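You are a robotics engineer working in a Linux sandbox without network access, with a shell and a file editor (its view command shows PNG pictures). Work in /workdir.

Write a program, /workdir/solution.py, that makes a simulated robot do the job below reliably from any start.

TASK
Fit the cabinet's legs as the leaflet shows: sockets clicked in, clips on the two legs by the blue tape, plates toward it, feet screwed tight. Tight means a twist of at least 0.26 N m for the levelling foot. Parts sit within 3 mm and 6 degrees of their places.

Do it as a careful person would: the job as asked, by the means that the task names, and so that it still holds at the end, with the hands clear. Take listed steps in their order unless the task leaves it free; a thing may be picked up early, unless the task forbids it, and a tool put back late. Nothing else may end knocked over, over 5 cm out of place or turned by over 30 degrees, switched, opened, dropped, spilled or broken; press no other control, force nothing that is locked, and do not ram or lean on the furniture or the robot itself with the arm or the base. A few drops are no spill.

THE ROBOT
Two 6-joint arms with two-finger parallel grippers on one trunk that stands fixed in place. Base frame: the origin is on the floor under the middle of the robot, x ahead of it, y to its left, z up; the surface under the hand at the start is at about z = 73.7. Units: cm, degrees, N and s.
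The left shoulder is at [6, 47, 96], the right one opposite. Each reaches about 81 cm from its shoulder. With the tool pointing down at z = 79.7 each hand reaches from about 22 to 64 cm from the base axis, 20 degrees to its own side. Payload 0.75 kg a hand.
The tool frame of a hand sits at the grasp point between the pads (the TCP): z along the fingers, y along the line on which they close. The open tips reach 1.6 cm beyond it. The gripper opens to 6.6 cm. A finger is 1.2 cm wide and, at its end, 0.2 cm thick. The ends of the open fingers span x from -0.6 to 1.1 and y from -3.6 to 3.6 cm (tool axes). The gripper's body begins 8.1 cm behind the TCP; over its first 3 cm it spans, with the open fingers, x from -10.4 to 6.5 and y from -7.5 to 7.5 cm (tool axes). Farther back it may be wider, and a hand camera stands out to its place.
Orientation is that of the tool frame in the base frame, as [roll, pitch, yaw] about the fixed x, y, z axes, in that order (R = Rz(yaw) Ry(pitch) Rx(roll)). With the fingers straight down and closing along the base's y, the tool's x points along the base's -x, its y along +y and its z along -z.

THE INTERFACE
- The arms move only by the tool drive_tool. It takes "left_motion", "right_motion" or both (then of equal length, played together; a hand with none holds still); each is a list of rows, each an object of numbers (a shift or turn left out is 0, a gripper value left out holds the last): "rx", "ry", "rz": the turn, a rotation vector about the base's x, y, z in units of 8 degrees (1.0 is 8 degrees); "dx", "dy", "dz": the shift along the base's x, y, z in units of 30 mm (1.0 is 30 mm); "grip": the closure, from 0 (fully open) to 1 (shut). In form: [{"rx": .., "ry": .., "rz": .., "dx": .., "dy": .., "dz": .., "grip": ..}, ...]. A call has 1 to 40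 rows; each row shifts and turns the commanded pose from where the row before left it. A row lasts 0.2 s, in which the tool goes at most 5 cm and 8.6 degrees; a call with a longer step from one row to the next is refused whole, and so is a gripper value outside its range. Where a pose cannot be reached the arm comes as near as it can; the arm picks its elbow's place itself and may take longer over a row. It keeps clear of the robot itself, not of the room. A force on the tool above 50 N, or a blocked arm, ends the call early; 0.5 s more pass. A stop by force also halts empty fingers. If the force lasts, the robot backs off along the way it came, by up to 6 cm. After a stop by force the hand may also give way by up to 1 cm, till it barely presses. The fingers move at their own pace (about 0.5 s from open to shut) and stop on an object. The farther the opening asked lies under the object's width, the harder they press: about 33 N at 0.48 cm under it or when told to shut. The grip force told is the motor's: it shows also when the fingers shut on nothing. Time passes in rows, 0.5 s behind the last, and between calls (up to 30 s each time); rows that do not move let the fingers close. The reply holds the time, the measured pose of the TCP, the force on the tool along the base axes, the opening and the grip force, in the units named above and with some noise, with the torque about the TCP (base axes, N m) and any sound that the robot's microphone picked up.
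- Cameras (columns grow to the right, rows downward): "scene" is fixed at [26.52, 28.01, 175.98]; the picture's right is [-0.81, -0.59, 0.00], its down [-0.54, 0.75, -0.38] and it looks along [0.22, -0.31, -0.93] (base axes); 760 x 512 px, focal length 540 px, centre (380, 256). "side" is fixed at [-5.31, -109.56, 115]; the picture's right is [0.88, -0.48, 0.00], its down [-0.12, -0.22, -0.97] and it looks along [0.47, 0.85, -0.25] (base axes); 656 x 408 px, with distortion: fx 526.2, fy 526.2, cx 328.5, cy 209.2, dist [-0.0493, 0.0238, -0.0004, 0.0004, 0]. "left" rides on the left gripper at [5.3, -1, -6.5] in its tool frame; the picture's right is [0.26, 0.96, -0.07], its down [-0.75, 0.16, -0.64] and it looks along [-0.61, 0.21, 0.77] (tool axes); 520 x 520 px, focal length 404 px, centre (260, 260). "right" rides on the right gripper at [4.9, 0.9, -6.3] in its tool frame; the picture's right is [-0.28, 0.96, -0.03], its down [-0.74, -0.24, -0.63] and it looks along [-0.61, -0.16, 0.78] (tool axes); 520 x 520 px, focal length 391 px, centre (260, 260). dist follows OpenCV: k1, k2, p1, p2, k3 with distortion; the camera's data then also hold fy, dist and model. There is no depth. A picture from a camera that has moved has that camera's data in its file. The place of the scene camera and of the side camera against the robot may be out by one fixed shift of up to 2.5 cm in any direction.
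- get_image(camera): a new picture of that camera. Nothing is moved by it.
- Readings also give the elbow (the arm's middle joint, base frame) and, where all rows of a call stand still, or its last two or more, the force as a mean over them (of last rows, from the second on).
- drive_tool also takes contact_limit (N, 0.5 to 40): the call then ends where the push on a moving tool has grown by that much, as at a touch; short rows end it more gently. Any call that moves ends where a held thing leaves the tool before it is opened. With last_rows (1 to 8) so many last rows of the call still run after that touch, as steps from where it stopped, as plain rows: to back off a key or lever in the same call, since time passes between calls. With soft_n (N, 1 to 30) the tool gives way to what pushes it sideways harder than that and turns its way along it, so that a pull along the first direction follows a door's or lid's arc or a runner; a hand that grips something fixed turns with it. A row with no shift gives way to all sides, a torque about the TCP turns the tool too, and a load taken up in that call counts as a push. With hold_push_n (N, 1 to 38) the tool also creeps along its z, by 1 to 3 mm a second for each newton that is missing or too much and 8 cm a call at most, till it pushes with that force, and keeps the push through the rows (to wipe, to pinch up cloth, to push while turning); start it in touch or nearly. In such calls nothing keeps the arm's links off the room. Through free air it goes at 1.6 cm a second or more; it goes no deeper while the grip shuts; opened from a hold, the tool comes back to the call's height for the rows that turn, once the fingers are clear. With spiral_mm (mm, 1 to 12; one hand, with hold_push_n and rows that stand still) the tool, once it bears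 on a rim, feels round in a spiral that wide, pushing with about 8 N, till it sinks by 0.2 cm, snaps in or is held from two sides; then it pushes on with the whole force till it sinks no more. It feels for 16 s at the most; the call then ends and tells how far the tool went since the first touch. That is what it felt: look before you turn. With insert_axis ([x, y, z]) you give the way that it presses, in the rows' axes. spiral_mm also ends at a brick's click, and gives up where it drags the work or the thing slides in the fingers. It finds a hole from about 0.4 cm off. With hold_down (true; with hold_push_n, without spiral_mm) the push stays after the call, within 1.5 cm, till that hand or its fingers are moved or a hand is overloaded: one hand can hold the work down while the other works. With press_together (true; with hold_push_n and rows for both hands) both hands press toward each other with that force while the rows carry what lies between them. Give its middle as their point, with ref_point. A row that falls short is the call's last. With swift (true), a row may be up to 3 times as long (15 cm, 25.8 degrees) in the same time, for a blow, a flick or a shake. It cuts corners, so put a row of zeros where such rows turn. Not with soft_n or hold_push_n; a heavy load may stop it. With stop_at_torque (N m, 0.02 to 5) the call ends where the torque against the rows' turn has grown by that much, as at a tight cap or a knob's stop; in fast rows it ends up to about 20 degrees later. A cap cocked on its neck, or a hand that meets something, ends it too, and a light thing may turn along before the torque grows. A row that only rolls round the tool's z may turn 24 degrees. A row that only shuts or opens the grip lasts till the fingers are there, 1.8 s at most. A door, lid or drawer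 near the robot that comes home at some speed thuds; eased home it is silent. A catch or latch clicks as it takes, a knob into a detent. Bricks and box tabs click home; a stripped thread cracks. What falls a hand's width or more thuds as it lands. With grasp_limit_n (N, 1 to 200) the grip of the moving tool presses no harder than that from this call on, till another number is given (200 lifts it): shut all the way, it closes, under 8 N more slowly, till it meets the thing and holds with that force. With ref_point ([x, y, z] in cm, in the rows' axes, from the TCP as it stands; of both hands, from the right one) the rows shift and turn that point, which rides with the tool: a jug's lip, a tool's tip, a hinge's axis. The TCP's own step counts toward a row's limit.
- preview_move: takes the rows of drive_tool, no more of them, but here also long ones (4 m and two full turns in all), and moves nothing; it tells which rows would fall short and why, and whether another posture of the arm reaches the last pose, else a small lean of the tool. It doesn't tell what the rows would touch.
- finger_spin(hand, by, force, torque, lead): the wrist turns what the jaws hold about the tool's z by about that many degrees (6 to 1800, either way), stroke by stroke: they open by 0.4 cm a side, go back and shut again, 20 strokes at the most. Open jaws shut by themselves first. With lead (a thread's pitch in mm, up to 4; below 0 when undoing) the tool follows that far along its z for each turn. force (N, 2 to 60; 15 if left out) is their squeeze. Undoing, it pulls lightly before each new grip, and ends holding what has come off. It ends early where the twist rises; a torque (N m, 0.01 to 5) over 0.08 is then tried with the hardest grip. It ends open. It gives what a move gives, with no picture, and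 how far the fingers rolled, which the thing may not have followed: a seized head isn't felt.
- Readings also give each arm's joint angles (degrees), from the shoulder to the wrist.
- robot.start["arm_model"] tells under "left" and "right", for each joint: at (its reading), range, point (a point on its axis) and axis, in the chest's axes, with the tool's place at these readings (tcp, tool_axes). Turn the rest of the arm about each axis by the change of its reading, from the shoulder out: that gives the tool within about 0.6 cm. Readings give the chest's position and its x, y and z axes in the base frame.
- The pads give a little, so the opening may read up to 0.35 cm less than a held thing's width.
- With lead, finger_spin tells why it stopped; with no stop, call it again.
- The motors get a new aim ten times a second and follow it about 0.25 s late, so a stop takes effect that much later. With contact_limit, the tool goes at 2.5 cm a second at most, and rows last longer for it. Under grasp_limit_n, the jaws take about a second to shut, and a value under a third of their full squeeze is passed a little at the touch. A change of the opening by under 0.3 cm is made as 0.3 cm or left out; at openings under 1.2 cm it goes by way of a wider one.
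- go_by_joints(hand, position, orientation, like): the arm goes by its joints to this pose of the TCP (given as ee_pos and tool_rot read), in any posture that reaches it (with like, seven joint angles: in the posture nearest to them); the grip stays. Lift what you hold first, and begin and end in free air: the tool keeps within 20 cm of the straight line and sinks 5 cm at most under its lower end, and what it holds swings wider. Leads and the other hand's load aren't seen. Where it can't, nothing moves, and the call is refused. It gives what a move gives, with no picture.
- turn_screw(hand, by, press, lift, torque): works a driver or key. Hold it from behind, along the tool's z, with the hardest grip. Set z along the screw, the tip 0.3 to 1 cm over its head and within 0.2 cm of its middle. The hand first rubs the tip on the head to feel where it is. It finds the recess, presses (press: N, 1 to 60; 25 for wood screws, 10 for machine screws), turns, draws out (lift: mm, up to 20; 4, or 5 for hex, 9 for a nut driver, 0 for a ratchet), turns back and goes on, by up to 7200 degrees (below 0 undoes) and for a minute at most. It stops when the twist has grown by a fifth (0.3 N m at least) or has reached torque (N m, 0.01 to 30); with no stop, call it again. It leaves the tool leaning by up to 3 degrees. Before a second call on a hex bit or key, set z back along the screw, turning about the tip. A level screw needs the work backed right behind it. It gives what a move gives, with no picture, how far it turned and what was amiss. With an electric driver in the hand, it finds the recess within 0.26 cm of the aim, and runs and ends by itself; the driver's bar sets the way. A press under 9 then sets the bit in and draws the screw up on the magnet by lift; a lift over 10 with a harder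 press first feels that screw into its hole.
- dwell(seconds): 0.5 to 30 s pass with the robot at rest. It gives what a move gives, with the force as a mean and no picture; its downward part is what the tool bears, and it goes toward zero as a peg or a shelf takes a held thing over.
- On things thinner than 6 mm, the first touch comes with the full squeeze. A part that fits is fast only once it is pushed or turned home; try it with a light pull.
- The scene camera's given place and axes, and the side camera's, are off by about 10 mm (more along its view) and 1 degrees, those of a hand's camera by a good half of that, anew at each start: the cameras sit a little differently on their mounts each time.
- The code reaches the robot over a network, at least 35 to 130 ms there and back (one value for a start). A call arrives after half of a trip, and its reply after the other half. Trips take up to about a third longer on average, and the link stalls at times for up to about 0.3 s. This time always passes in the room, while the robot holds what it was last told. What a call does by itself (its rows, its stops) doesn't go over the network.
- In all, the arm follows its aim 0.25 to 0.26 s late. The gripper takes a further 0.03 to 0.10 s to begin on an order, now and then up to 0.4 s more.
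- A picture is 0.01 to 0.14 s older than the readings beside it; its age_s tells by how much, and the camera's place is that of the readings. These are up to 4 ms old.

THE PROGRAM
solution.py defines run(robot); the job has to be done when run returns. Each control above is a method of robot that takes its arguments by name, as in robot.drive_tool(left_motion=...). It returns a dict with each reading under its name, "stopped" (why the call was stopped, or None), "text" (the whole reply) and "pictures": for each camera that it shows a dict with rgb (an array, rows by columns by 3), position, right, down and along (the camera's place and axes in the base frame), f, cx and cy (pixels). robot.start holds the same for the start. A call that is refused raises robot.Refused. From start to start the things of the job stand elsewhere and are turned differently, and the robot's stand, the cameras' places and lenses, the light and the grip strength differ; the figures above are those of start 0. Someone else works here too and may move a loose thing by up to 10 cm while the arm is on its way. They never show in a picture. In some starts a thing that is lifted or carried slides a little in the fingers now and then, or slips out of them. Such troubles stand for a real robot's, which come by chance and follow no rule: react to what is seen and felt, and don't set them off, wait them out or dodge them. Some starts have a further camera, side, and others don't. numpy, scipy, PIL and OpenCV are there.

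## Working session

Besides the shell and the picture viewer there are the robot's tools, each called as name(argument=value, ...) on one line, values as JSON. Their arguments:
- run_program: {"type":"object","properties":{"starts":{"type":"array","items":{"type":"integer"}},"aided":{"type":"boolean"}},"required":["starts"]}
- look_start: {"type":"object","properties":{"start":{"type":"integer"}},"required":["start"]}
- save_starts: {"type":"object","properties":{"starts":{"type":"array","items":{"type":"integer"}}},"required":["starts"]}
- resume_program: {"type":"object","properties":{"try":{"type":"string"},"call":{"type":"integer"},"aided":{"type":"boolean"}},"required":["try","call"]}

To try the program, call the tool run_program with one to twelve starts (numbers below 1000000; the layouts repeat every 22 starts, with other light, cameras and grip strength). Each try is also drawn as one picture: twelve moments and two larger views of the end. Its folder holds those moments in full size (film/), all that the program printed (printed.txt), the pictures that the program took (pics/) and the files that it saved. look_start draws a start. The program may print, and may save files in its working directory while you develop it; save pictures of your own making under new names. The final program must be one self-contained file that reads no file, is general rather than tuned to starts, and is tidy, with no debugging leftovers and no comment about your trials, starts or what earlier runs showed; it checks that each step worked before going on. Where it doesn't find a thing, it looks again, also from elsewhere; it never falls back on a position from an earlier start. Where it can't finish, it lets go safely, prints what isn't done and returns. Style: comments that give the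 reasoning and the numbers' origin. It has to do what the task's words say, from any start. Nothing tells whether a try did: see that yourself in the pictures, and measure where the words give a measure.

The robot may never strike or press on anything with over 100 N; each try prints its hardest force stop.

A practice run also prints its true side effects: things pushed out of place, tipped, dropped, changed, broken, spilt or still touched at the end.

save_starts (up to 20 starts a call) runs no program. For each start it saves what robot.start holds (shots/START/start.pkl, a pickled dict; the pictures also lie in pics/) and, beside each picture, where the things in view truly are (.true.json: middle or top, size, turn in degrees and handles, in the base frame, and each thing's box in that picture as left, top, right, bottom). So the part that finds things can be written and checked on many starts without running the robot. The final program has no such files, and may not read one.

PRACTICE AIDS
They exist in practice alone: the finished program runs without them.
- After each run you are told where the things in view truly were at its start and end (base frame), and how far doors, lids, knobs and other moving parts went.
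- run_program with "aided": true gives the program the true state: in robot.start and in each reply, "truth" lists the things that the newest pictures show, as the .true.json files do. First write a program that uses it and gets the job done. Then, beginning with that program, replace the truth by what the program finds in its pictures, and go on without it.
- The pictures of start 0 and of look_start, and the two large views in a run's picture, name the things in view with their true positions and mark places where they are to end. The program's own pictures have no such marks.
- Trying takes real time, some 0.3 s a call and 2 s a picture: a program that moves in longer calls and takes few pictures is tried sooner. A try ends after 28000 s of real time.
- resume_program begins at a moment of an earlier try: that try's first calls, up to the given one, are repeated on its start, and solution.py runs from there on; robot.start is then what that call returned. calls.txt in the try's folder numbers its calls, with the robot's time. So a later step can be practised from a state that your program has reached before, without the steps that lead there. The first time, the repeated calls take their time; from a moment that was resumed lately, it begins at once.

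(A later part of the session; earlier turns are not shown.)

run_program(starts=[512,513,514,515,516,517,518,519,520,521,522,523])

```text
start 512: the program ran to its end; ended at 1772 s after 1029 calls; force stops 0; side effects: none; picture: runs/058_start512/film.png
truly, at the start (base frame, cm): cabinet floor panel middle [50.7, 6.6, 74.8], turned -89.0 degrees; cabinet leg middle [38.3, -23.8, 78.8], turned 87.0 degrees; kick board clip middle [38.3, 42.6, 74.8], turned -29.0 degrees; cabinet leg middle [46.3, -24.3, 78.8], turned 1.0 degrees; kick board clip middle [46.9, 37.9, 74.8], turned -101.0 degrees; cabinet leg middle [54.3, -24.8, 78.8], turned -98.0 degrees; cabinet leg middle [62.4, -25.3, 78.8], turned 172.0 degrees; leg socket middle [63.1, 47.8, 76.4], turned -112.0 degrees; levelling foot middle [37.8, -31.7, 75.9], turned 57.0 degrees; leg socket middle [59.8, 39.7, 76.4], turned -112.0 degrees; levelling foot middle [45.8, -32.2, 75.9], turned 96.0 degrees; leg socket middle [71.2, 44.4, 76.4], turned -112.0 degrees; levelling foot middle [53.9, -32.7, 75.9], turned 51.0 degrees; leg socket middle [67.8, 36.4, 76.4], turned -112.0 degrees; levelling foot middle [61.9, -33.2, 75.9], turned -23.0 degrees; leg block middle [50.1, -28.6, 75.0], turned -93.0 degrees
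truly, at the end (base frame, cm): cabinet floor panel middle [50.1, 2.6, 74.8], turned -102.0 degrees; cabinet leg middle [55.9, -12.0, 81.0], turned 78.0 degrees; kick board clip middle [38.3, -8.2, 79.1], turned -101.0 degrees; cabinet leg middle [38.8, -8.3, 81.0], turned -12.0 degrees; kick board clip middle [44.0, 17.3, 79.1], turned -99.0 degrees; cabinet leg middle [44.4, 17.3, 81.0], turned -12.0 degrees; cabinet leg middle [61.4, 13.6, 81.0], turned -102.0 degrees; leg socket middle [61.4, 13.6, 76.4], turned -102.0 degrees; levelling foot middle [44.4, 17.3, 85.5], turned 158.0 degrees; leg socket middle [44.4, 17.3, 76.4], turned -102.0 degrees; levelling foot middle [55.9, -12.0, 85.5], turned 165.0 degrees; leg socket middle [38.8, -8.3, 76.4], turned -102.0 degrees; levelling foot middle [38.8, -8.3, 85.5], turned 136.0 degrees; leg socket middle [55.9, -12.0, 76.4], turned -102.0 degrees; levelling foot middle [61.4, 13.6, 85.5], turned 85.0 degrees
All legs are fitted.

start 513: the program ran to its end; ended at 1749 s after 965 calls; force stops 0; side effects: none; picture: runs/058_start513/film.png
truly, at the start (base frame, cm): cabinet floor panel middle [58.1, -2.4, 74.6], turned -99.0 degrees; cabinet leg middle [42.8, -27.2, 78.9], turned 65.0 degrees; kick board clip middle [43.4, 36.0, 74.6], turned -99.0 degrees; cabinet leg middle [50.7, -30.8, 78.9], turned 156.0 degrees; kick board clip middle [42.6, 27.7, 74.6], turned -164.0 degrees; cabinet leg middle [58.7, -34.4, 78.9], turned 65.0 degrees; cabinet leg middle [66.7, -38.1, 78.9], turned -28.0 degrees; leg socket middle [60.1, 40.7, 76.3], turned 51.0 degrees; levelling foot middle [39.2, -35.0, 75.8], turned 89.0 degrees; leg socket middle [54.1, 33.3, 76.3], turned 51.0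 degrees; levelling foot middle [47.2, -38.7, 75.8], turned -3.0 degrees; leg socket middle [67.5, 34.7, 76.3], turned 51.0 degrees; levelling foot middle [55.1, -42.3, 75.8], turned 53.0 degrees; leg socket middle [61.5, 27.3, 76.3], turned 54.0 degrees; levelling foot middle [63.1, -45.9, 75.8], turned -43.0 degrees; leg block middle [52.9, -36.7, 74.8], turned -115.0 degrees
truly, at the end (base frame, cm): cabinet floor panel middle [58.1, 0.4, 74.6], turned -92.0 degrees; cabinet leg middle [48.1, -13.5, 81.4], turned 88.0 degrees; kick board clip middle [47.5, -13.5, 79.3], turned -93.0 degrees; cabinet leg middle [67.0, -14.1, 81.4], turned 178.0 degrees; kick board clip middle [48.5, 14.9, 79.3], turned -92.0 degrees; cabinet leg middle [49.0, 14.9, 81.4], turned 88.0 degrees; cabinet leg middle [68.0, 14.3, 81.4], turned 88.0 degrees; leg socket middle [68.0, 14.3, 76.3], turned 88.0 degrees; levelling foot middle [48.1, -13.5, 86.2], turned -108.0 degrees; leg socket middle [49.0, 15.0, 76.3], turned 88.0 degrees; levelling foot middle [49.0, 14.9, 86.2], turned 162.0 degrees; leg socket middle [48.1, -13.6, 76.3], turned 88.0 degrees; levelling foot middle [68.0, 14.3, 86.2], turned -123.0 degrees; leg socket middle [67.1, -14.2, 76.3], turned 88.0 degrees; levelling foot middle [67.0, -14.1, 86.2], turned 117.0 degrees; leg block middle [52.9, -36.7, 74.8], turned -115.0 degrees
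calibrating: the looks at the panel disagree
All legs are fitted.

start 514: the program ran to its end; ended at 1975 s after 1143 calls; force stops 0; side effects: none; picture: runs/058_start514/film.png
truly, at the start (base frame, cm): cabinet floor panel middle [60.3, 5.5, 75.3], turned -86.0 degrees; cabinet leg middle [45.5, -28.9, 79.4], turned 0.0 degrees; kick board clip middle [48.0, 41.1, 75.3], turned -71.0 degrees; cabinet leg middle [53.6, -28.9, 79.4], turned 90.0 degrees; kick board clip middle [42.2, 33.4, 75.3], turned -108.0 degrees; cabinet leg middle [61.7, -28.9, 79.4], turned 90.0 degrees; cabinet leg middle [69.8, -28.9, 79.4], turned 90.0 degrees; leg socket middle [55.8, 43.0, 76.9], turned -86.0 degrees; levelling foot middle [45.5, -37.0, 76.5], turned 132.0 degrees; leg socket middle [56.4, 34.3, 76.9], turned -86.0 degrees; levelling foot middle [53.6, -36.9, 76.5], turned -129.0 degrees; leg socket middle [64.5, 43.7, 76.9], turned -86.0 degrees; levelling foot middle [61.7, -36.9, 76.5], turned 121.0 degrees; leg socket middle [65.2, 34.9, 76.9], turned -86.0 degrees; levelling foot middle [69.8, -36.9, 76.5], turned 124.0 degrees
truly, at the end (base frame, cm): cabinet floor panel middle [59.8, 1.9, 75.3], turned -95.0 degrees; cabinet leg middle [67.4, -11.9, 81.6], turned -5.0 degrees; kick board clip middle [49.6, -10.4, 79.7], turned -94.0 degrees; cabinet leg middle [49.9, -10.5, 81.6], turned 85.0 degrees; kick board clip middle [51.6, 15.7, 79.7], turned -92.0 degrees; cabinet leg middle [52.0, 15.8, 81.6], turned 175.0 degrees; cabinet leg middle [69.6, 14.4, 81.6], turned 85.0 degrees; leg socket middle [69.6, 14.4, 76.9], turned -95.0 degrees; levelling foot middle [52.0, 15.8, 86.1], turned -83.0 degrees; leg socket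 middle [52.1, 15.8, 76.9], turned -95.0 degrees; levelling foot middle [49.9, -10.5, 86.1], turned -8.0 degrees; leg socket middle [67.4, -12.0, 76.9], turned -95.0 degrees; levelling foot middle [67.4, -11.9, 86.1], turned -137.0 degrees; leg socket middle [49.9, -10.5, 76.9], turned -95.0 degrees; levelling foot middle [69.6, 14.4, 86.1], turned -90.0 degrees
All legs are fitted.

start 515: the program ran to its end; ended at 1761 s after 979 calls; force stops 0; side effects: none; picture: runs/058_start515/film.png
truly, at the start (base frame, cm): cabinet floor panel middle [48.9, 3.3, 74.0], turned -87.0 degrees; cabinet leg middle [43.2, -26.6, 78.4], turned 85.0 degrees; kick board clip middle [47.3, 45.7, 74.0], turned -79.0 degrees; cabinet leg middle [51.9, -27.4, 78.4], turned 85.0 degrees; kick board clip middle [40.5, 36.0, 74.0], turned -119.0 degrees; cabinet leg middle [60.7, -28.3, 78.4], turned 80.0 degrees; cabinet leg middle [69.4, -29.1, 78.4], turned 85.0 degrees; leg socket middle [55.6, 42.5, 75.8], turned 93.0 degrees; levelling foot middle [42.4, -35.2, 75.3], turned -101.0 degrees; leg socket middle [56.2, 33.1, 75.8], turned 93.0 degrees; levelling foot middle [51.1, -36.1, 75.3], turned -150.0 degrees; leg socket middle [65.1, 43.1, 75.8], turned 96.0 degrees; levelling foot middle [59.9, -36.9, 75.3], turned -8.0 degrees; leg socket middle [65.7, 33.7, 75.8], turned 93.0 degrees; levelling foot middle [68.6, -37.7, 75.3], turned -76.0 degrees
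truly, at the end (base frame, cm): cabinet floor panel middle [49.1, 0.4, 74.0], turned -89.0 degrees; cabinet leg middle [58.8, -13.6, 80.8], turned 91.0 degrees; kick board clip middle [38.7, 14.4, 78.8], turned -90.0 degrees; cabinet leg middle [39.8, -14.0, 80.8], turned 91.0 degrees; kick board clip middle [39.3, -14.0, 78.8], turned -89.0 degrees; cabinet leg middle [39.2, 14.4, 80.8], turned 91.0 degrees; cabinet leg middle [58.2, 14.8, 80.8], turned 91.0 degrees; leg socket middle [58.2, 14.8, 75.8], turned 91.0 degrees; levelling foot middle [58.8, -13.6, 85.7], turned 88.0 degrees; leg socket middle [39.3, 14.5, 75.8], turned 91.0 degrees; levelling foot middle [39.2, 14.4, 85.7], turned 72.0 degrees; leg socket middle [58.8, -13.7, 75.8], turned 91.0 degrees; levelling foot middle [39.8, -14.0, 85.7], turned -152.0 degrees; leg socket middle [39.9, -14.1, 75.8], turned 91.0 degrees; levelling foot middle [58.2, 14.8, 85.7], turned 155.0 degrees
All legs are fitted.

start 516: the program ran to its end; ended at 1661 s after 956 calls; force stops 0; side effects: none; picture: runs/058_start516/film.png
truly, at the start (base frame, cm): cabinet floor panel middle [51.0, 0.2, 74.4], turned -105.0 degrees; cabinet leg middle [35.1, -31.9, 78.7], turned 5.0 degrees; kick board clip middle [48.0, 35.9, 74.4], turned -81.0 degrees; cabinet leg middle [43.7, -31.0, 78.7], turned 96.0 degrees; kick board clip middle [49.7, 28.2, 74.4], turned -114.0 degrees; cabinet leg middle [52.3, -30.1, 78.7], turned -175.0 degrees; cabinet leg middle [61.0, -29.3, 78.7], turned 96.0 degrees; leg socket middle [64.9, 41.4, 76.1], turned 68.0 degrees; levelling foot middle [35.9, -40.4, 75.6], turned 74.0 degrees; leg socket middle [61.3, 32.7, 76.1], turned 68.0 degrees;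 levelling foot middle [44.6, -39.6, 75.6], turned 69.0 degrees; leg socket middle [73.6, 37.9, 76.1], turned 66.0 degrees; levelling foot middle [53.2, -38.7, 75.6], turned -18.0 degrees; leg socket middle [70.1, 29.2, 76.1], turned 68.0 degrees; levelling foot middle [61.9, -37.8, 75.6], turned -154.0 degrees; leg block middle [48.5, -35.0, 74.6], turned -84.0 degrees
truly, at the end (base frame, cm): cabinet floor panel middle [50.8, 0.0, 74.4], turned -93.0 degrees; cabinet leg middle [59.4, -14.6, 81.1], turned -3.0 degrees; kick board clip middle [40.1, -13.6, 79.1], turned -91.0 degrees; cabinet leg middle [40.6, -13.6, 81.1], turned 87.0 degrees; kick board clip middle [41.5, 14.6, 79.1], turned -92.0 degrees; cabinet leg middle [42.0, 14.6, 81.1], turned 177.0 degrees; cabinet leg middle [60.8, 13.7, 81.1], turned 177.0 degrees; leg socket middle [60.9, 13.7, 76.1], turned 87.0 degrees; levelling foot middle [40.6, -13.6, 85.9], turned 95.0 degrees; leg socket middle [42.1, 14.7, 76.1], turned 87.0 degrees; levelling foot middle [60.8, 13.7, 85.9], turned 110.0 degrees; leg socket middle [40.6, -13.7, 76.1], turned 87.0 degrees; levelling foot middle [42.0, 14.6, 85.9], turned 5.0 degrees; leg socket middle [59.5, -14.6, 76.1], turned 87.0 degrees; levelling foot middle [59.4, -14.6, 85.9], turned -145.0 degrees; leg block middle [48.4, -35.0, 74.6], turned -84.0 degrees
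All legs are fitted.

start 517: the program ran to its end; ended at 3424 s after 1196 calls; force stops 0; side effects: none; picture: runs/058_start517/film.png
truly, at the start (base frame, cm): cabinet floor panel middle [50.8, 7.5, 74.8], turned -103.0 degrees; cabinet leg middle [40.1, -27.2, 79.2], turned 98.0 degrees; kick board clip middle [31.6, 45.1, 74.8], turned -54.0 degrees; cabinet leg middle [48.9, -26.0, 79.2], turned 98.0 degrees; kick board clip middle [35.3, 32.9, 74.8], turned -87.0 degrees; cabinet leg middle [57.7, -24.8, 79.2], turned -175.0 degrees; cabinet leg middle [66.4, -23.5, 79.2], turned 94.0 degrees; leg socket middle [47.6, 49.6, 76.5], turned 77.0 degrees; levelling foot middle [41.4, -35.8, 76.0], turned 48.0 degrees; leg socket middle [45.4, 40.2, 76.5], turned 77.0 degrees; levelling foot middle [50.1, -34.6, 76.0], turned -104.0 degrees; leg socket middle [57.0, 47.3, 76.5], turned 77.0 degrees; levelling foot middle [58.9, -33.4, 76.0], turned 81.0 degrees; leg socket middle [54.7, 38.0, 76.5], turned 77.0 degrees; levelling foot middle [67.6, -32.2, 76.0], turned 1.0 degrees; socket block middle [51.2, 43.8, 74.8], turned -103.0 degrees
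truly, at the end (base frame, cm): cabinet floor panel middle [50.6, 4.3, 74.8], turned -90.0 degrees; cabinet leg middle [60.2, -10.0, 81.6], turned 90.0 degrees; kick board clip middle [40.5, -10.0, 79.5], turned -92.0 degrees; cabinet leg middle [41.0, -10.0, 81.6], turned 90.0 degrees; kick board clip middle [40.4, 18.6, 79.5], turned -88.0 degrees; cabinet leg middle [41.0, 18.7, 81.6], turned -180.0 degrees; cabinet leg middle [60.1, 18.7, 81.6], turned 90.0 degrees; leg socket middle [41.1, -10.1, 76.5], turned 90.0 degrees; levelling foot middle [60.2, -10.0, 86.5], turned -152.0 degrees; leg socket middle [60.2, 18.8, 76.5], turned 90.0 degrees; levelling foot middle [41.0, -10.0, 86.5], turned 80.0 degrees; leg socket middle [60.2, -10.0, 76.5], turned 90.0 degrees; levelling foot middle [60.1, 18.7, 86.5], turned -84.0 degrees; leg socket middle [41.0, 18.7, 76.5], turned 90.0 degrees; levelling foot middle [41.0, 18.7, 86.5], turned -131.0 degrees; socket block middle [51.1, 43.8, 74.8], turned -103.0 degrees
back left foot: the left arm was stopped (stopped in row 4 (left hand): the held thing left the tool; the commanded pose is now the measured one)
back left foot: the foot isn't where it was
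front left foot: no loose foot is to be seen
front left foot: no loose foot is to be seen
front left foot: no loose foot is to be seen
front left foot: no loose foot is to be seen
All legs are fitted.

start 518: the program ran to its end; ended at 1581 s after 915 calls; force stops 0; side effects: none; picture: runs/058_start518/film.png
truly, at the start (base frame, cm): cabinet floor panel middle [51.4, 6.5, 74.0], turned -91.0 degrees; cabinet leg middle [40.2, -25.4, 78.0], turned 96.0 degrees; kick board clip middle [35.5, 42.4, 74.0], turned -36.0 degrees; cabinet leg middle [48.1, -24.5, 78.0], turned 96.0 degrees; kick board clip middle [34.7, 35.0, 74.0], turned -109.0 degrees; cabinet leg middle [56.0, -23.7, 78.0], turned 3.0 degrees; cabinet leg middle [63.8, -22.9, 78.0], turned 96.0 degrees; leg socket middle [52.8, 49.2, 75.6], turned -109.0 degrees; levelling foot middle [41.0, -33.2, 75.2], turned -88.0 degrees; leg socket middle [50.0, 41.1, 75.6], turned -109.0 degrees; levelling foot middle [48.9, -32.3, 75.2], turned -85.0 degrees; leg socket middle [60.9, 46.4, 75.6], turned -109.0 degrees; levelling foot middle [56.8, -31.5, 75.2], turned -169.0 degrees; leg socket middle [58.1, 38.3, 75.6], turned -109.0 degrees; levelling foot middle [64.7, -30.7, 75.2], turned 170.0 degrees
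truly, at the end (base frame, cm): cabinet floor panel middle [51.3, 3.0, 74.0], turned -91.0 degrees; cabinet leg middle [59.7, -10.0, 80.2], turned 89.0 degrees; kick board clip middle [42.5, 15.9, 78.3], turned -88.0 degrees; cabinet leg middle [42.6, -9.8, 80.2], turned 89.0 degrees; kick board clip middle [42.1, -9.8, 78.3], turned -92.0 degrees; cabinet leg middle [42.9, 16.0, 80.2], turned -1.0 degrees; cabinet leg middle [60.0, 15.8, 80.2], turned 89.0 degrees; leg socket middle [42.6, -9.8, 75.6], turned -91.0 degrees; levelling foot middle [42.6, -9.8, 84.6], turned 73.0 degrees; leg socket middle [60.0, 15.8, 75.6], turned -91.0 degrees; levelling foot middle [59.7, -10.0, 84.6], turned 58.0 degrees; leg socket middle [59.8, -10.0, 75.6], turned -91.0 degrees; levelling foot middle [42.9, 16.0, 84.6], turned -17.0 degrees; leg socket middle [42.8, 16.0, 75.6], turned -91.0 degrees; levelling foot middle [60.0, 15.8, 84.6], turned -24.0 degrees; socket block middle [55.5, 43.7, 74.0], turned -108.0 degrees
All legs are fitted.

start 519: the program ran to its end; ended at 1640 s after 916 calls; force stops 0; side effects: none; picture: runs/058_start519/film.png
truly, at the start (base frame, cm): cabinet floor panel middle [47.9, 7.1, 74.4], turned -93.0 degrees; cabinet leg middle [34.9, -23.5, 78.8], turned -179.0 degrees; kick board clip middle [36.9, 44.0, 74.4], turned -60.0 degrees; cabinet leg middle [43.7, -23.0, 78.8], turned -174.0 degrees; kick board clip middle [34.2, 33.2, 74.4], turned -86.0 degrees; cabinet leg middle [52.6, -22.5, 78.8], turned 93.0 degrees; cabinet leg middle [61.5, -21.9, 78.8], turned 93.0 degrees; leg socket middle [51.9, 43.5, 76.2], turned 98.0 degrees; levelling foot middle [35.4, -32.2, 75.7], turned 175.0 degrees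; leg socket middle [53.3, 34.0, 76.2], turned 98.0 degrees; levelling foot middle [44.2, -31.7, 75.7], turned -8.0 degrees; leg socket middle [61.4, 44.9, 76.2], turned 98.0 degrees; levelling foot middle [53.1, -31.2, 75.7], turned -2.0 degrees; leg socket middle [62.8, 35.4, 76.2], turned 100.0 degrees; levelling foot middle [62.0, -30.7, 75.7], turned 130.0 degrees; leg block middle [48.4, -27.2, 74.6], turned -87.0 degrees
truly, at the end (base frame, cm): cabinet floor panel middle [47.2, 4.6, 74.4], turned -92.0 degrees; cabinet leg middle [56.2, -10.2, 81.3], turned 178.0 degrees; kick board clip middle [36.4, -9.3, 79.2], turned -92.0 degrees; cabinet leg middle [36.9, -9.4, 81.3], turned 178.0 degrees; kick board clip middle [37.5, 19.5, 79.2], turned -94.0 degrees; cabinet leg middle [38.1, 19.4, 81.3], turned 88.0 degrees; cabinet leg middle [57.3, 18.7, 81.3], turned 88.0 degrees; leg socket middle [57.3, 18.7, 76.2], turned 88.0 degrees; levelling foot middle [56.2, -10.2, 86.2], turned -156.0 degrees; leg socket middle [38.1, 19.5, 76.2], turned 88.0 degrees; levelling foot middle [36.9, -9.4, 86.2], turned 53.0 degrees; leg socket middle [56.2, -10.2, 76.2], turned 88.0 degrees; levelling foot middle [38.1, 19.4, 86.2], turned 53.0 degrees; leg socket middle [37.0, -9.4, 76.2], turned 88.0 degrees; levelling foot middle [57.3, 18.7, 86.2], turned -157.0 degrees; socket block middle [57.3, 39.4, 74.4], turned -82.0 degrees
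All legs are fitted.

start 520: the program ran to its end; ended at 1769 s after 1056 calls; force stops 0; side effects: none; picture: runs/058_start520/film.png
truly, at the start (base frame, cm): cabinet floor panel middle [49.5, 10.9, 74.7], turned -96.0 degrees; cabinet leg middle [46.2, -16.9, 78.7], turned 67.0 degrees; kick board clip middle [37.3, 45.3, 74.7], turned -84.0 degrees; cabinet leg middle [53.6, -20.0, 78.7], turned 67.0 degrees; kick board clip middle [43.7, 40.0, 74.7], turned -119.0 degrees; cabinet leg middle [61.1, -23.1, 78.7], turned 71.0 degrees; cabinet leg middle [68.5, -26.1, 78.7], turned 154.0 degrees; leg socket middle [59.8, 52.1, 76.3], turned -100.0 degrees; levelling foot middle [43.2, -24.2, 75.9], turned 95.0 degrees; leg socket middle [58.3, 43.5, 76.3], turned -100.0 degrees; levelling foot middle [50.6, -27.3, 75.9], turned -125.0 degrees; leg socket middle [68.4, 50.6, 76.3], turned -100.0 degrees; levelling foot middle [58.0, -30.4, 75.9], turned -128.0 degrees; leg socket middle [66.9, 42.0, 76.3], turned -100.0 degrees; levelling foot middle [65.4, -33.5, 75.9], turned 111.0 degrees; leg block middle [55.8, -25.3, 74.9], turned -113.0 degrees
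truly, at the end (base frame, cm): cabinet floor panel middle [51.0, 6.9, 74.7], turned -105.0 degrees; cabinet leg middle [56.1, -7.9, 81.0], turned 75.0 degrees; kick board clip middle [45.4, 21.8, 79.1], turned -104.0 degrees; cabinet leg middle [39.3, -3.5, 81.0], turned 75.0 degrees; kick board clip middle [38.8, -3.3, 79.1], turned -105.0 degrees; cabinet leg middle [45.9, 21.7, 81.0], turned 165.0 degrees; cabinet leg middle [62.7, 17.4, 81.0], turned -105.0 degrees; leg socket middle [62.8, 17.4, 76.3], turned -105.0 degrees; levelling foot middle [45.9, 21.7, 85.4], turned 169.0 degrees; leg socket middle [45.9, 21.8, 76.3], turned -105.0 degrees; levelling foot middle [39.3, -3.5, 85.4], turned -18.0 degrees; leg socket middle [39.3, -3.5, 76.3], turned -105.0 degrees; levelling foot middle [56.1, -7.9, 85.4], turned -40.0 degrees; leg socket middle [56.1, -8.0, 76.3], turned -105.0 degrees; levelling foot middle [62.7, 17.4, 85.4], turned -122.0 degrees
All legs are fitted.

start 521: the program ran to its end; ended at 1511 s after 852 calls; force stops 0; side effects: none; picture: runs/058_start521/film.png
truly, at the start (base frame, cm): cabinet floor panel middle [51.3, 7.5, 74.5], turned -108.0 degrees; cabinet leg middle [44.0, -26.2, 78.4], turned 94.0 degrees; kick board clip middle [51.4, 42.7, 74.5], turned -43.0 degrees; cabinet leg middle [51.8, -25.6, 78.4], turned 94.0 degrees; kick board clip middle [39.5, 32.2, 74.5], turned -118.0 degrees; cabinet leg middle [59.7, -25.0, 78.4], turned -90.0 degrees; cabinet leg middle [67.5, -24.4, 78.4], turned 91.0 degrees; leg socket middle [61.9, 40.2, 76.1], turned -88.0 degrees; levelling foot middle [44.6, -34.0, 75.6], turned -154.0 degrees; leg socket middle [62.2, 31.7, 76.1], turned -88.0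 degrees; levelling foot middle [52.4, -33.4, 75.6], turned -59.0 degrees; leg socket middle [70.5, 40.6, 76.1], turned -88.0 degrees; levelling foot middle [60.3, -32.8, 75.6], turned -85.0 degrees; leg socket middle [70.8, 32.0, 76.1], turned -88.0 degrees; levelling foot middle [68.1, -32.2, 75.6], turned 47.0 degrees; leg block middle [56.1, -29.3, 74.7], turned -86.0 degrees
truly, at the end (base frame, cm): cabinet floor panel middle [50.4, 3.8, 74.5], turned -101.0 degrees; cabinet leg middle [56.3, -10.4, 80.6], turned 78.0 degrees; kick board clip middle [39.1, -7.0, 78.8], turned -102.0 degrees; cabinet leg middle [44.5, 18.0, 80.6], turned 168.0 degrees; kick board clip middle [44.1, 18.0, 78.8], turned -104.0 degrees; cabinet leg middle [39.5, -7.1, 80.6], turned -11.0 degrees; cabinet leg middle [61.2, 14.7, 80.6], turned 168.0 degrees; leg socket middle [44.5, 18.0, 76.1], turned -101.0 degrees; levelling foot middle [39.5, -7.1, 84.9], turned 46.0 degrees; leg socket middle [61.2, 14.7, 76.1], turned -101.0 degrees; levelling foot middle [44.5, 18.0, 84.9], turned -136.0 degrees; leg socket middle [56.3, -10.4, 76.1], turned -101.0 degrees; levelling foot middle [56.3, -10.4, 84.9], turned 112.0 degrees; leg socket middle [39.6, -7.1, 76.1], turned -101.0 degrees; levelling foot middle [61.2, 14.7, 84.9], turned -82.0 degrees
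All legs are fitted.

start 522: the program ran to its end; ended at 1797 s after 1008 calls; force stops 0; side effects: none; picture: runs/058_start522/film.png
truly, at the start (base frame, cm): cabinet floor panel middle [53.2, 5.4, 74.0], turned -69.0 degrees; cabinet leg middle [38.4, -27.3, 78.4], turned 100.0 degrees; kick board clip middle [41.0, 46.1, 74.0], turned -84.0 degrees; cabinet leg middle [47.0, -25.8, 78.4], turned 100.0 degrees; kick board clip middle [40.2, 33.7, 74.0], turned -78.0 degrees; cabinet leg middle [55.7, -24.3, 78.4], turned -83.0 degrees; cabinet leg middle [64.3, -22.8, 78.4], turned -75.0 degrees; leg socket middle [49.2, 47.4, 75.7], turned 96.0 degrees; levelling foot middle [39.9, -35.9, 75.3], turned -129.0 degrees; leg socket middle [50.3, 38.0, 75.7], turned 96.0 degrees; levelling foot middle [48.5, -34.4, 75.3], turned -82.0 degrees; leg socket middle [58.7, 48.5, 75.7], turned 96.0 degrees; levelling foot middle [57.2, -32.8, 75.3], turned -171.0 degrees; leg socket middle [59.7, 39.0, 75.7], turned 96.0 degrees; levelling foot middle [65.8, -31.3, 75.3], turned 82.0 degrees; leg block middle [52.1, -29.4, 74.2], turned -80.0 degrees
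truly, at the end (base frame, cm): cabinet floor panel middle [53.3, 3.0, 74.0], turned -89.0 degrees; cabinet leg middle [63.0, -11.1, 80.8], turned 91.0 degrees; kick board clip middle [42.9, 17.1, 78.8], turned -87.0 degrees; cabinet leg middle [44.0, -11.5, 80.8], turned 91.0 degrees; kick board clip middle [43.5, -11.4, 78.8], turned -88.0 degrees; cabinet leg middle [43.4, 17.1, 80.8], turned 1.0 degrees; cabinet leg middle [62.5, 17.5, 80.8], turned -90.0 degrees; leg socket middle [63.1, -11.1, 75.7], turned 91.0 degrees; levelling foot middle [63.0, -11.1, 85.7], turned 169.0 degrees; leg socket middle [43.5, 17.2, 75.7], turned 91.0 degrees; levelling foot middle [44.0, -11.5, 85.7], turned -116.0 degrees; leg socket middle [44.0, -11.5, 75.7], turned 91.0 degrees; levelling foot middle [43.4, 17.1, 85.7], turned 154.0 degrees; leg socket middle [62.5, 17.5, 75.7], turned 91.0 degrees; levelling foot middle [62.5, 17.5, 85.7], turned 72.0 degrees; socket block middle [54.5, 43.2, 74.0], turned -84.0 degrees
All legs are fitted.

start 523: the program ran to its end; ended at 1596 s after 917 calls; force stops 0; side effects: none; picture: runs/058_start523/film.png
truly, at the start (base frame, cm): cabinet floor panel middle [50.7, -1.7, 74.8], turned -85.0 degrees; cabinet leg middle [34.2, -33.5, 78.7], turned 4.0 degrees; kick board clip middle [42.6, 39.0, 74.8], turned -38.0 degrees; cabinet leg middle [42.0, -32.6, 78.7], turned 96.0 degrees; kick board clip middle [37.4, 29.8, 74.8], turned -139.0 degrees; cabinet leg middle [49.9, -31.7, 78.7], turned 96.0 degrees; cabinet leg middle [57.8, -30.8, 78.7], turned 96.0 degrees; leg socket middle [63.2, 34.9, 76.4], turned -86.0 degrees; levelling foot middle [35.0, -41.3, 75.9], turned -127.0 degrees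; leg socket middle [63.8, 26.3, 76.4], turned -86.0 degrees; levelling foot middle [42.9, -40.4, 75.9], turned -125.0 degrees; leg socket middle [71.8, 35.5, 76.4], turned -86.0 degrees; levelling foot middle [50.8, -39.5, 75.9], turned -157.0 degrees; leg socket middle [72.4, 26.9, 76.4], turned -86.0 degrees; levelling foot middle [58.7, -38.6, 75.9], turned -21.0 degrees; leg block middle [46.4, -36.1, 75.0], turned -84.0 degrees
truly, at the end (base frame, cm): cabinet floor panel middle [50.7, -0.6, 74.8], turned -85.0 degrees; cabinet leg middle [60.3, -12.7, 80.9], turned 5.0 degrees; kick board clip middle [42.7, -14.2, 79.1], turned -84.0 degrees; cabinet leg middle [43.2, -14.2, 80.9], turned 94.0 degrees; kick board clip middle [40.5, 11.4, 79.1], turned -84.0 degrees; cabinet leg middle [40.9, 11.5, 80.9], turned 95.0 degrees; cabinet leg middle [58.1, 13.0, 80.9], turned -175.0 degrees; leg socket middle [41.0, 11.5, 76.4], turned -85.0 degrees; levelling foot middle [43.2, -14.2, 85.3], turned -3.0 degrees; leg socket middle [58.1, 13.0, 76.4], turned -85.0 degrees; levelling foot middle [60.3, -12.7, 85.3], turned -17.0 degrees; leg socket middle [60.4, -12.8, 76.4], turned -85.0 degrees; levelling foot middle [40.9, 11.5, 85.3], turned -40.0 degrees; leg socket middle [43.2, -14.3, 76.4], turned -85.0 degrees; levelling foot middle [58.1, 13.0, 85.3], turned 111.0 degrees; leg block middle [46.5, -36.1, 75.0], turned -84.0 degrees
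All legs are fitted.
```

View /workdir/runs/058_start517/film.png

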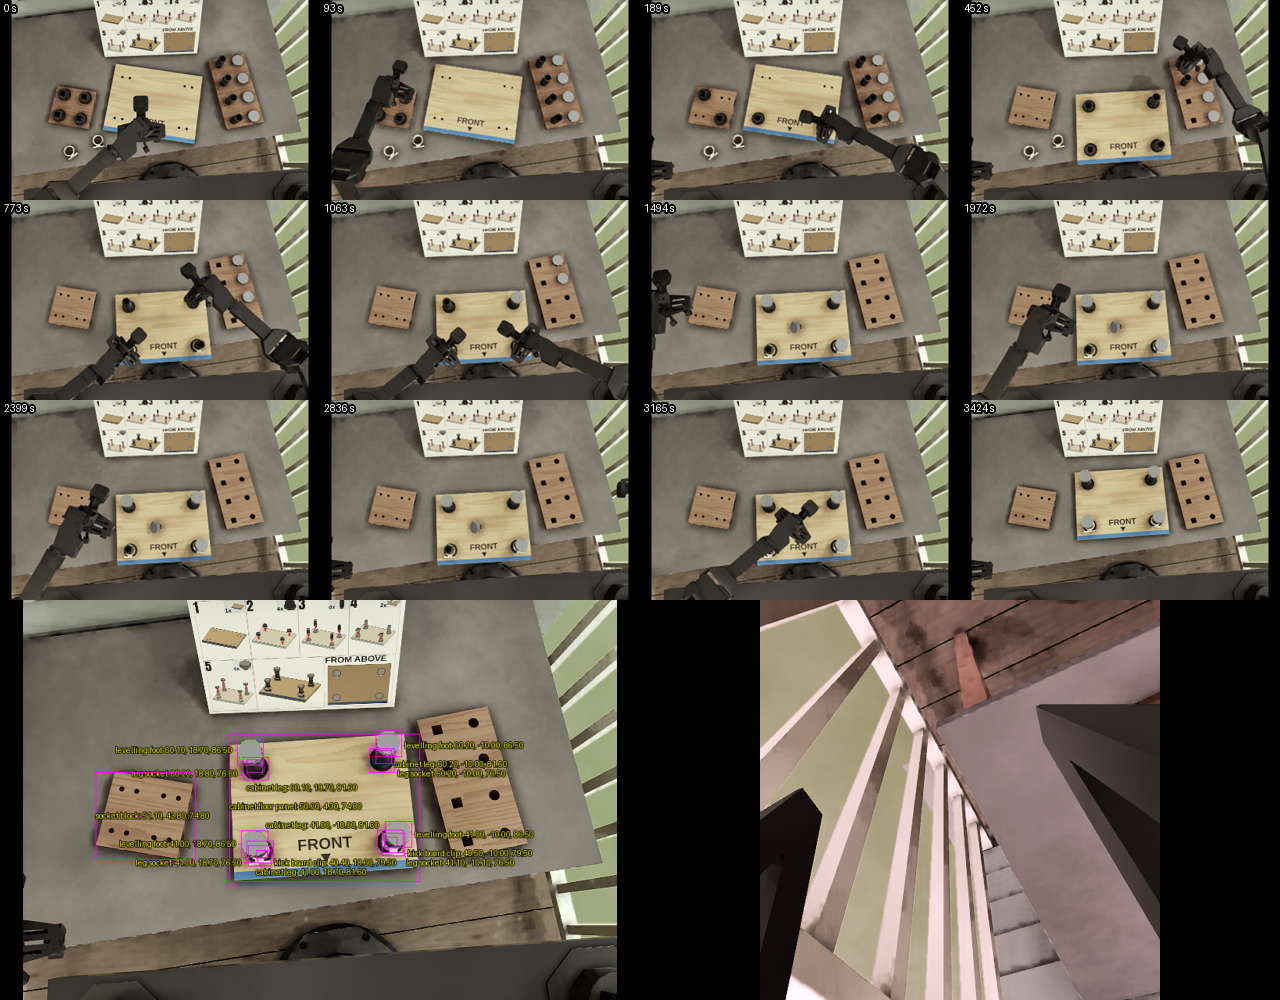

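```bash
cd /workdir && ls runs/058_start517/pics | grep png | sort -n | tail -105 | sed 's/.png//; s/_right/r/; s/_left/l/; s/_scene/S/' | tr '\n' ' '
```

```text
836r 846l 853l 922l 924l 927l 929l 931l 933l 935l 938l 940l 942l 945r 947r 950r 952r 954r 956r 959r 961r 963r 973S 975l 977l 979l 981l 983l 985l 988l 990l 992l 994l 996l 1000r 1002r 1004r 1006r 1008r 1010r 1013r 1015r 1017r 1027S 1029l 1031l 1033l 1035l 1037l 1039l 1042l 1044l 1046l 1048l 1052r 1054r 1056r 1058r 1060r 1062r 1064r 1066r 1068r 1079S 1081l 1083l 1085l 1087l 1089l 1091l 1093l 1095l 1097l 1099l 1102r 1105r 1107r 1109r 1111r 1113r 1115r 1117r 1119r 1130S 1132l 1134l 1136l 1138l 1140l 1142l 1144l 1146l 1148l 1151l 1153l 1155l 1164l 1174l 1182l 1251l 1253S 1255l 1266S 1268l 1271r 
```

save_starts(starts=[517])

```text
shots/517: start.pkl, pics/000_scene.true.json, pics/000_right.true.json, pics/000_left.true.json, pics/000_side.true.json
```

```bash
cd /workdir; sed -n '/^def spot/,/^def near_any/p' src/45_finding.py | head -60; sed -n '/^def peaks/,/^def /p' src/4*.py | head -40; cat /tmp/t23.py
```

```text
def spot(view, thing, radius, count=3, others=(), doubt=LEVEL_DOUBT):
    """Things of this kind and tilt, on this level, within about radius: (likeness, fit), the best first."""
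    hidden, pixel = view.mask(view.cover), view.pixel_size(thing.place)
    blur, tile = blur_for(pixel), min(radius, max(3.0, 30 * pixel))
    # An outline changes with the side that it is seen from, so it is drawn anew for each tile.
    tiles = [thing.at(shifted(thing.pose, middle)) for middle in grid(radius + tile - 0.01, 2 * tile)]
    tiles = [t for t in tiles if WORK_AREA[0] - tile < t.place[0] < WORK_AREA[1] + tile
             and np.all(np.abs(view.project(t.middle) - view.centre) < view.size / 2 + 2 * tile / pixel)]
    turns = {"socket": range(-45, 45, 9), "clip": range(0, 360, 8), "foot": range(0, 22, 3)}.get(thing.kind, [0])
    if thing.fallen:
        tiles = [t.at(turned(t.pose, t.middle, yaw)) for t in tiles for yaw in range(0, 360, 6)]
        turns = range(0, 180, 20) if thing.shape.period else turns
    found, poses = [], peaks(view, tiles, grid(tile + blur * pixel, 1.2 * blur * pixel), blur, hidden, count)
    if thing.fallen:  # its shadow may draw the search aside
        poses.append(thing.pose)
    for pose in poses:
        guesses = [thing.at(spun(pose, turn)) for turn in turns]
        pose = (peaks(view, guesses, grid(0.3, 0.1), blur, hidden, 1) or [pose])[0]
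        fit = Fit(view, thing.at(pose), doubt, (10, 6, 4, 3) if pixel < 0.1 else (3, 2, 2),
                  [other for other in others if norm(other.place - pose[:3, 3]) > 3], frame(pose[:3, 3]))
        if fit.support > 0.55 and WORK_AREA[0] < fit.thing.place[0] < WORK_AREA[1]:
            found.append((likeness(view, fit.thing), fit))
    return sorted((pair for pair in found if pair[0] > 0.0), key=lambda pair: -pair[0])


def quarter_turns(seen, known):
    """A socket's square hole leaves a quarter turn open; this is the turn that brings it nearest to the known."""
    turn = yaw_of(known.pose) - yaw_of(seen.pose)
    return turn - wrap(turn, 90)


def tenon_turn(view, leg, others):
    """The turn of a held leg at which its tenon best covers what is dark beyond the leg's rim.

    Often only one corner of it shows, or nothing; so a turn has to be earned, by 1 pixel in 4 degrees."""
    turns = np.arange(-45, 45, 1.5)
    free = ~view.mask(view.cover + leg.bodies[:1] + bodies_of(others), 1)
    tenons = [view.mask([carry(spun(leg.pose, turn), leg.shape.stems[0])], 0) & free for turn in turns]
    around = view.mask([carry(leg.pose, disc(2.2, -leg.shape.stem))]) & free
    brightness = view.rgb.mean(axis=2)
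    darkness = np.clip(4.5 - 6 * brightness / np.percentile(np.r_[brightness[around], BLACK], 75), -1, 1)
    return turns[np.argmax([darkness[tenon].sum() for tenon in tenons] - np.abs(turns) / 4)]


def find_panel(view, panel, radius, turn, doubt, others=()):
    """The best fit of the panel if it may be radius and turn away from its pose."""
    hidden = view.mask(view.cover + bodies_of(others))
    guesses = [panel.at(turned(panel.pose, panel.place, angle)) for angle in np.arange(-turn, turn + 0.1, 3.0)]
    fits = [Fit(view, panel.at(pose), doubt, (26, 18, 12, 8, 5, 3, 3), others)
            for pose in peaks(view, guesses, grid(radius, 0.5), 5.0, hidden, 8) + [panel.pose]]
    return max(fits, key=lambda fit: (fit.support - 0.5) * fit.count)


def panel_by_its_tape(view):
    """The panel's rough pose and scale in the scene picture, or None. Each blue patch is tried as its tape."""
    level = TABLE_GUESS + PANEL[2]
    blueness = view.sharp @ TINTS[BLUE] / (view.sharp.mean(axis=2) + BLACK)
    _, labels, stats, _ = cv2.connectedComponentsWithStats((blueness > np.median(blueness) + 0.25).astype(np.uint8))
    shape, hidden, fits = make_shapes(1.0)["panel"], view.mask(view.cover), []
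    eye = view.pose[:3, 3]
def peaks(view, guesses, shifts, blur, hidden, count):
    """The best few poses, at least 2 cm apart, among all the guesses with all the shifts."""
    found = []
    for guess in guesses:
        marks = scores(view, guess, shifts, blur, hidden)
        for _ in range(min(count, 3)):
            best = marks.argmax()
            found.append((marks[best], shifted(guess.pose, shifts[best])))
            marks[norm(shifts - shifts[best], axis=1) < 2.0] = -1
    poses = []
    for mark, pose in sorted(found, key=lambda pair: -pair[0]):
        if mark > 0 and len(poses) < count and all(norm(pose[:3, 3] - other[:3, 3]) > 2.0 for other in poses):
            poses.append(pose)
    return poses


# ---------------------------------------------------------------------------
# Finding things
# ---------------------------------------------------------------------------

TABLE_GUESS = 73.7  # from the robot's description; it only aims the first looks
WORK_AREA = (24.0, 82.0)  # in x: from the robot's own stand to the end of its reach
LEVEL_DOUBT = (1.0, 1.0, 0.06, 0.7, 0.7, 15.0)  # of a thing that rests on a known level
FALLEN_DOUBT = (1.0, 1.0, 1.5, 1.5, 1.5, 15.0)  # and of one that may be on the table or on a board


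def likeness(view, thing):
import sys; sys.path.insert(0,'/workdir')
from replay import *
from t16 import state
import dev
def log(*a): print('      ',*[('%.2f/%d'%(x.support,x.count) if isinstance(x,Fit) else '%.2f'%x if isinstance(x,float) else x) for x in a])
dev.log=log
r=Rep('047_start475',475); j=state('047_start475',0); r.j=j; j.link.last=dict(j.link.last); j.link.picture=r.picture; arm=j.arms[0]
def show(n,p): print(n,None if p is None else (p.middle.round(2),round(tilt_of(p.pose)),round(heading(p.pose[:3,2]))))
for a,b in ((816,818),(1018,1020),(1049,1051),(1076,1078),(1102,1104)):
    part=j.standing('foot',arm.shoulder+[40,-20,0],0)
    for n,rad in ((a,15.),(b,1.9)):
        r.seek(n); t=time.time(); part=j.sight(j.view(arm),part,rad,0.85); show(n,part)
        if part is None: break
        part=j.settled(part); show('  settled %.0fs'%(time.time()-t),part)
    if part and a==1018:
        r.seek(1022); show(1022,j.sight(j.view(arm),part,1.5,0.55))
```

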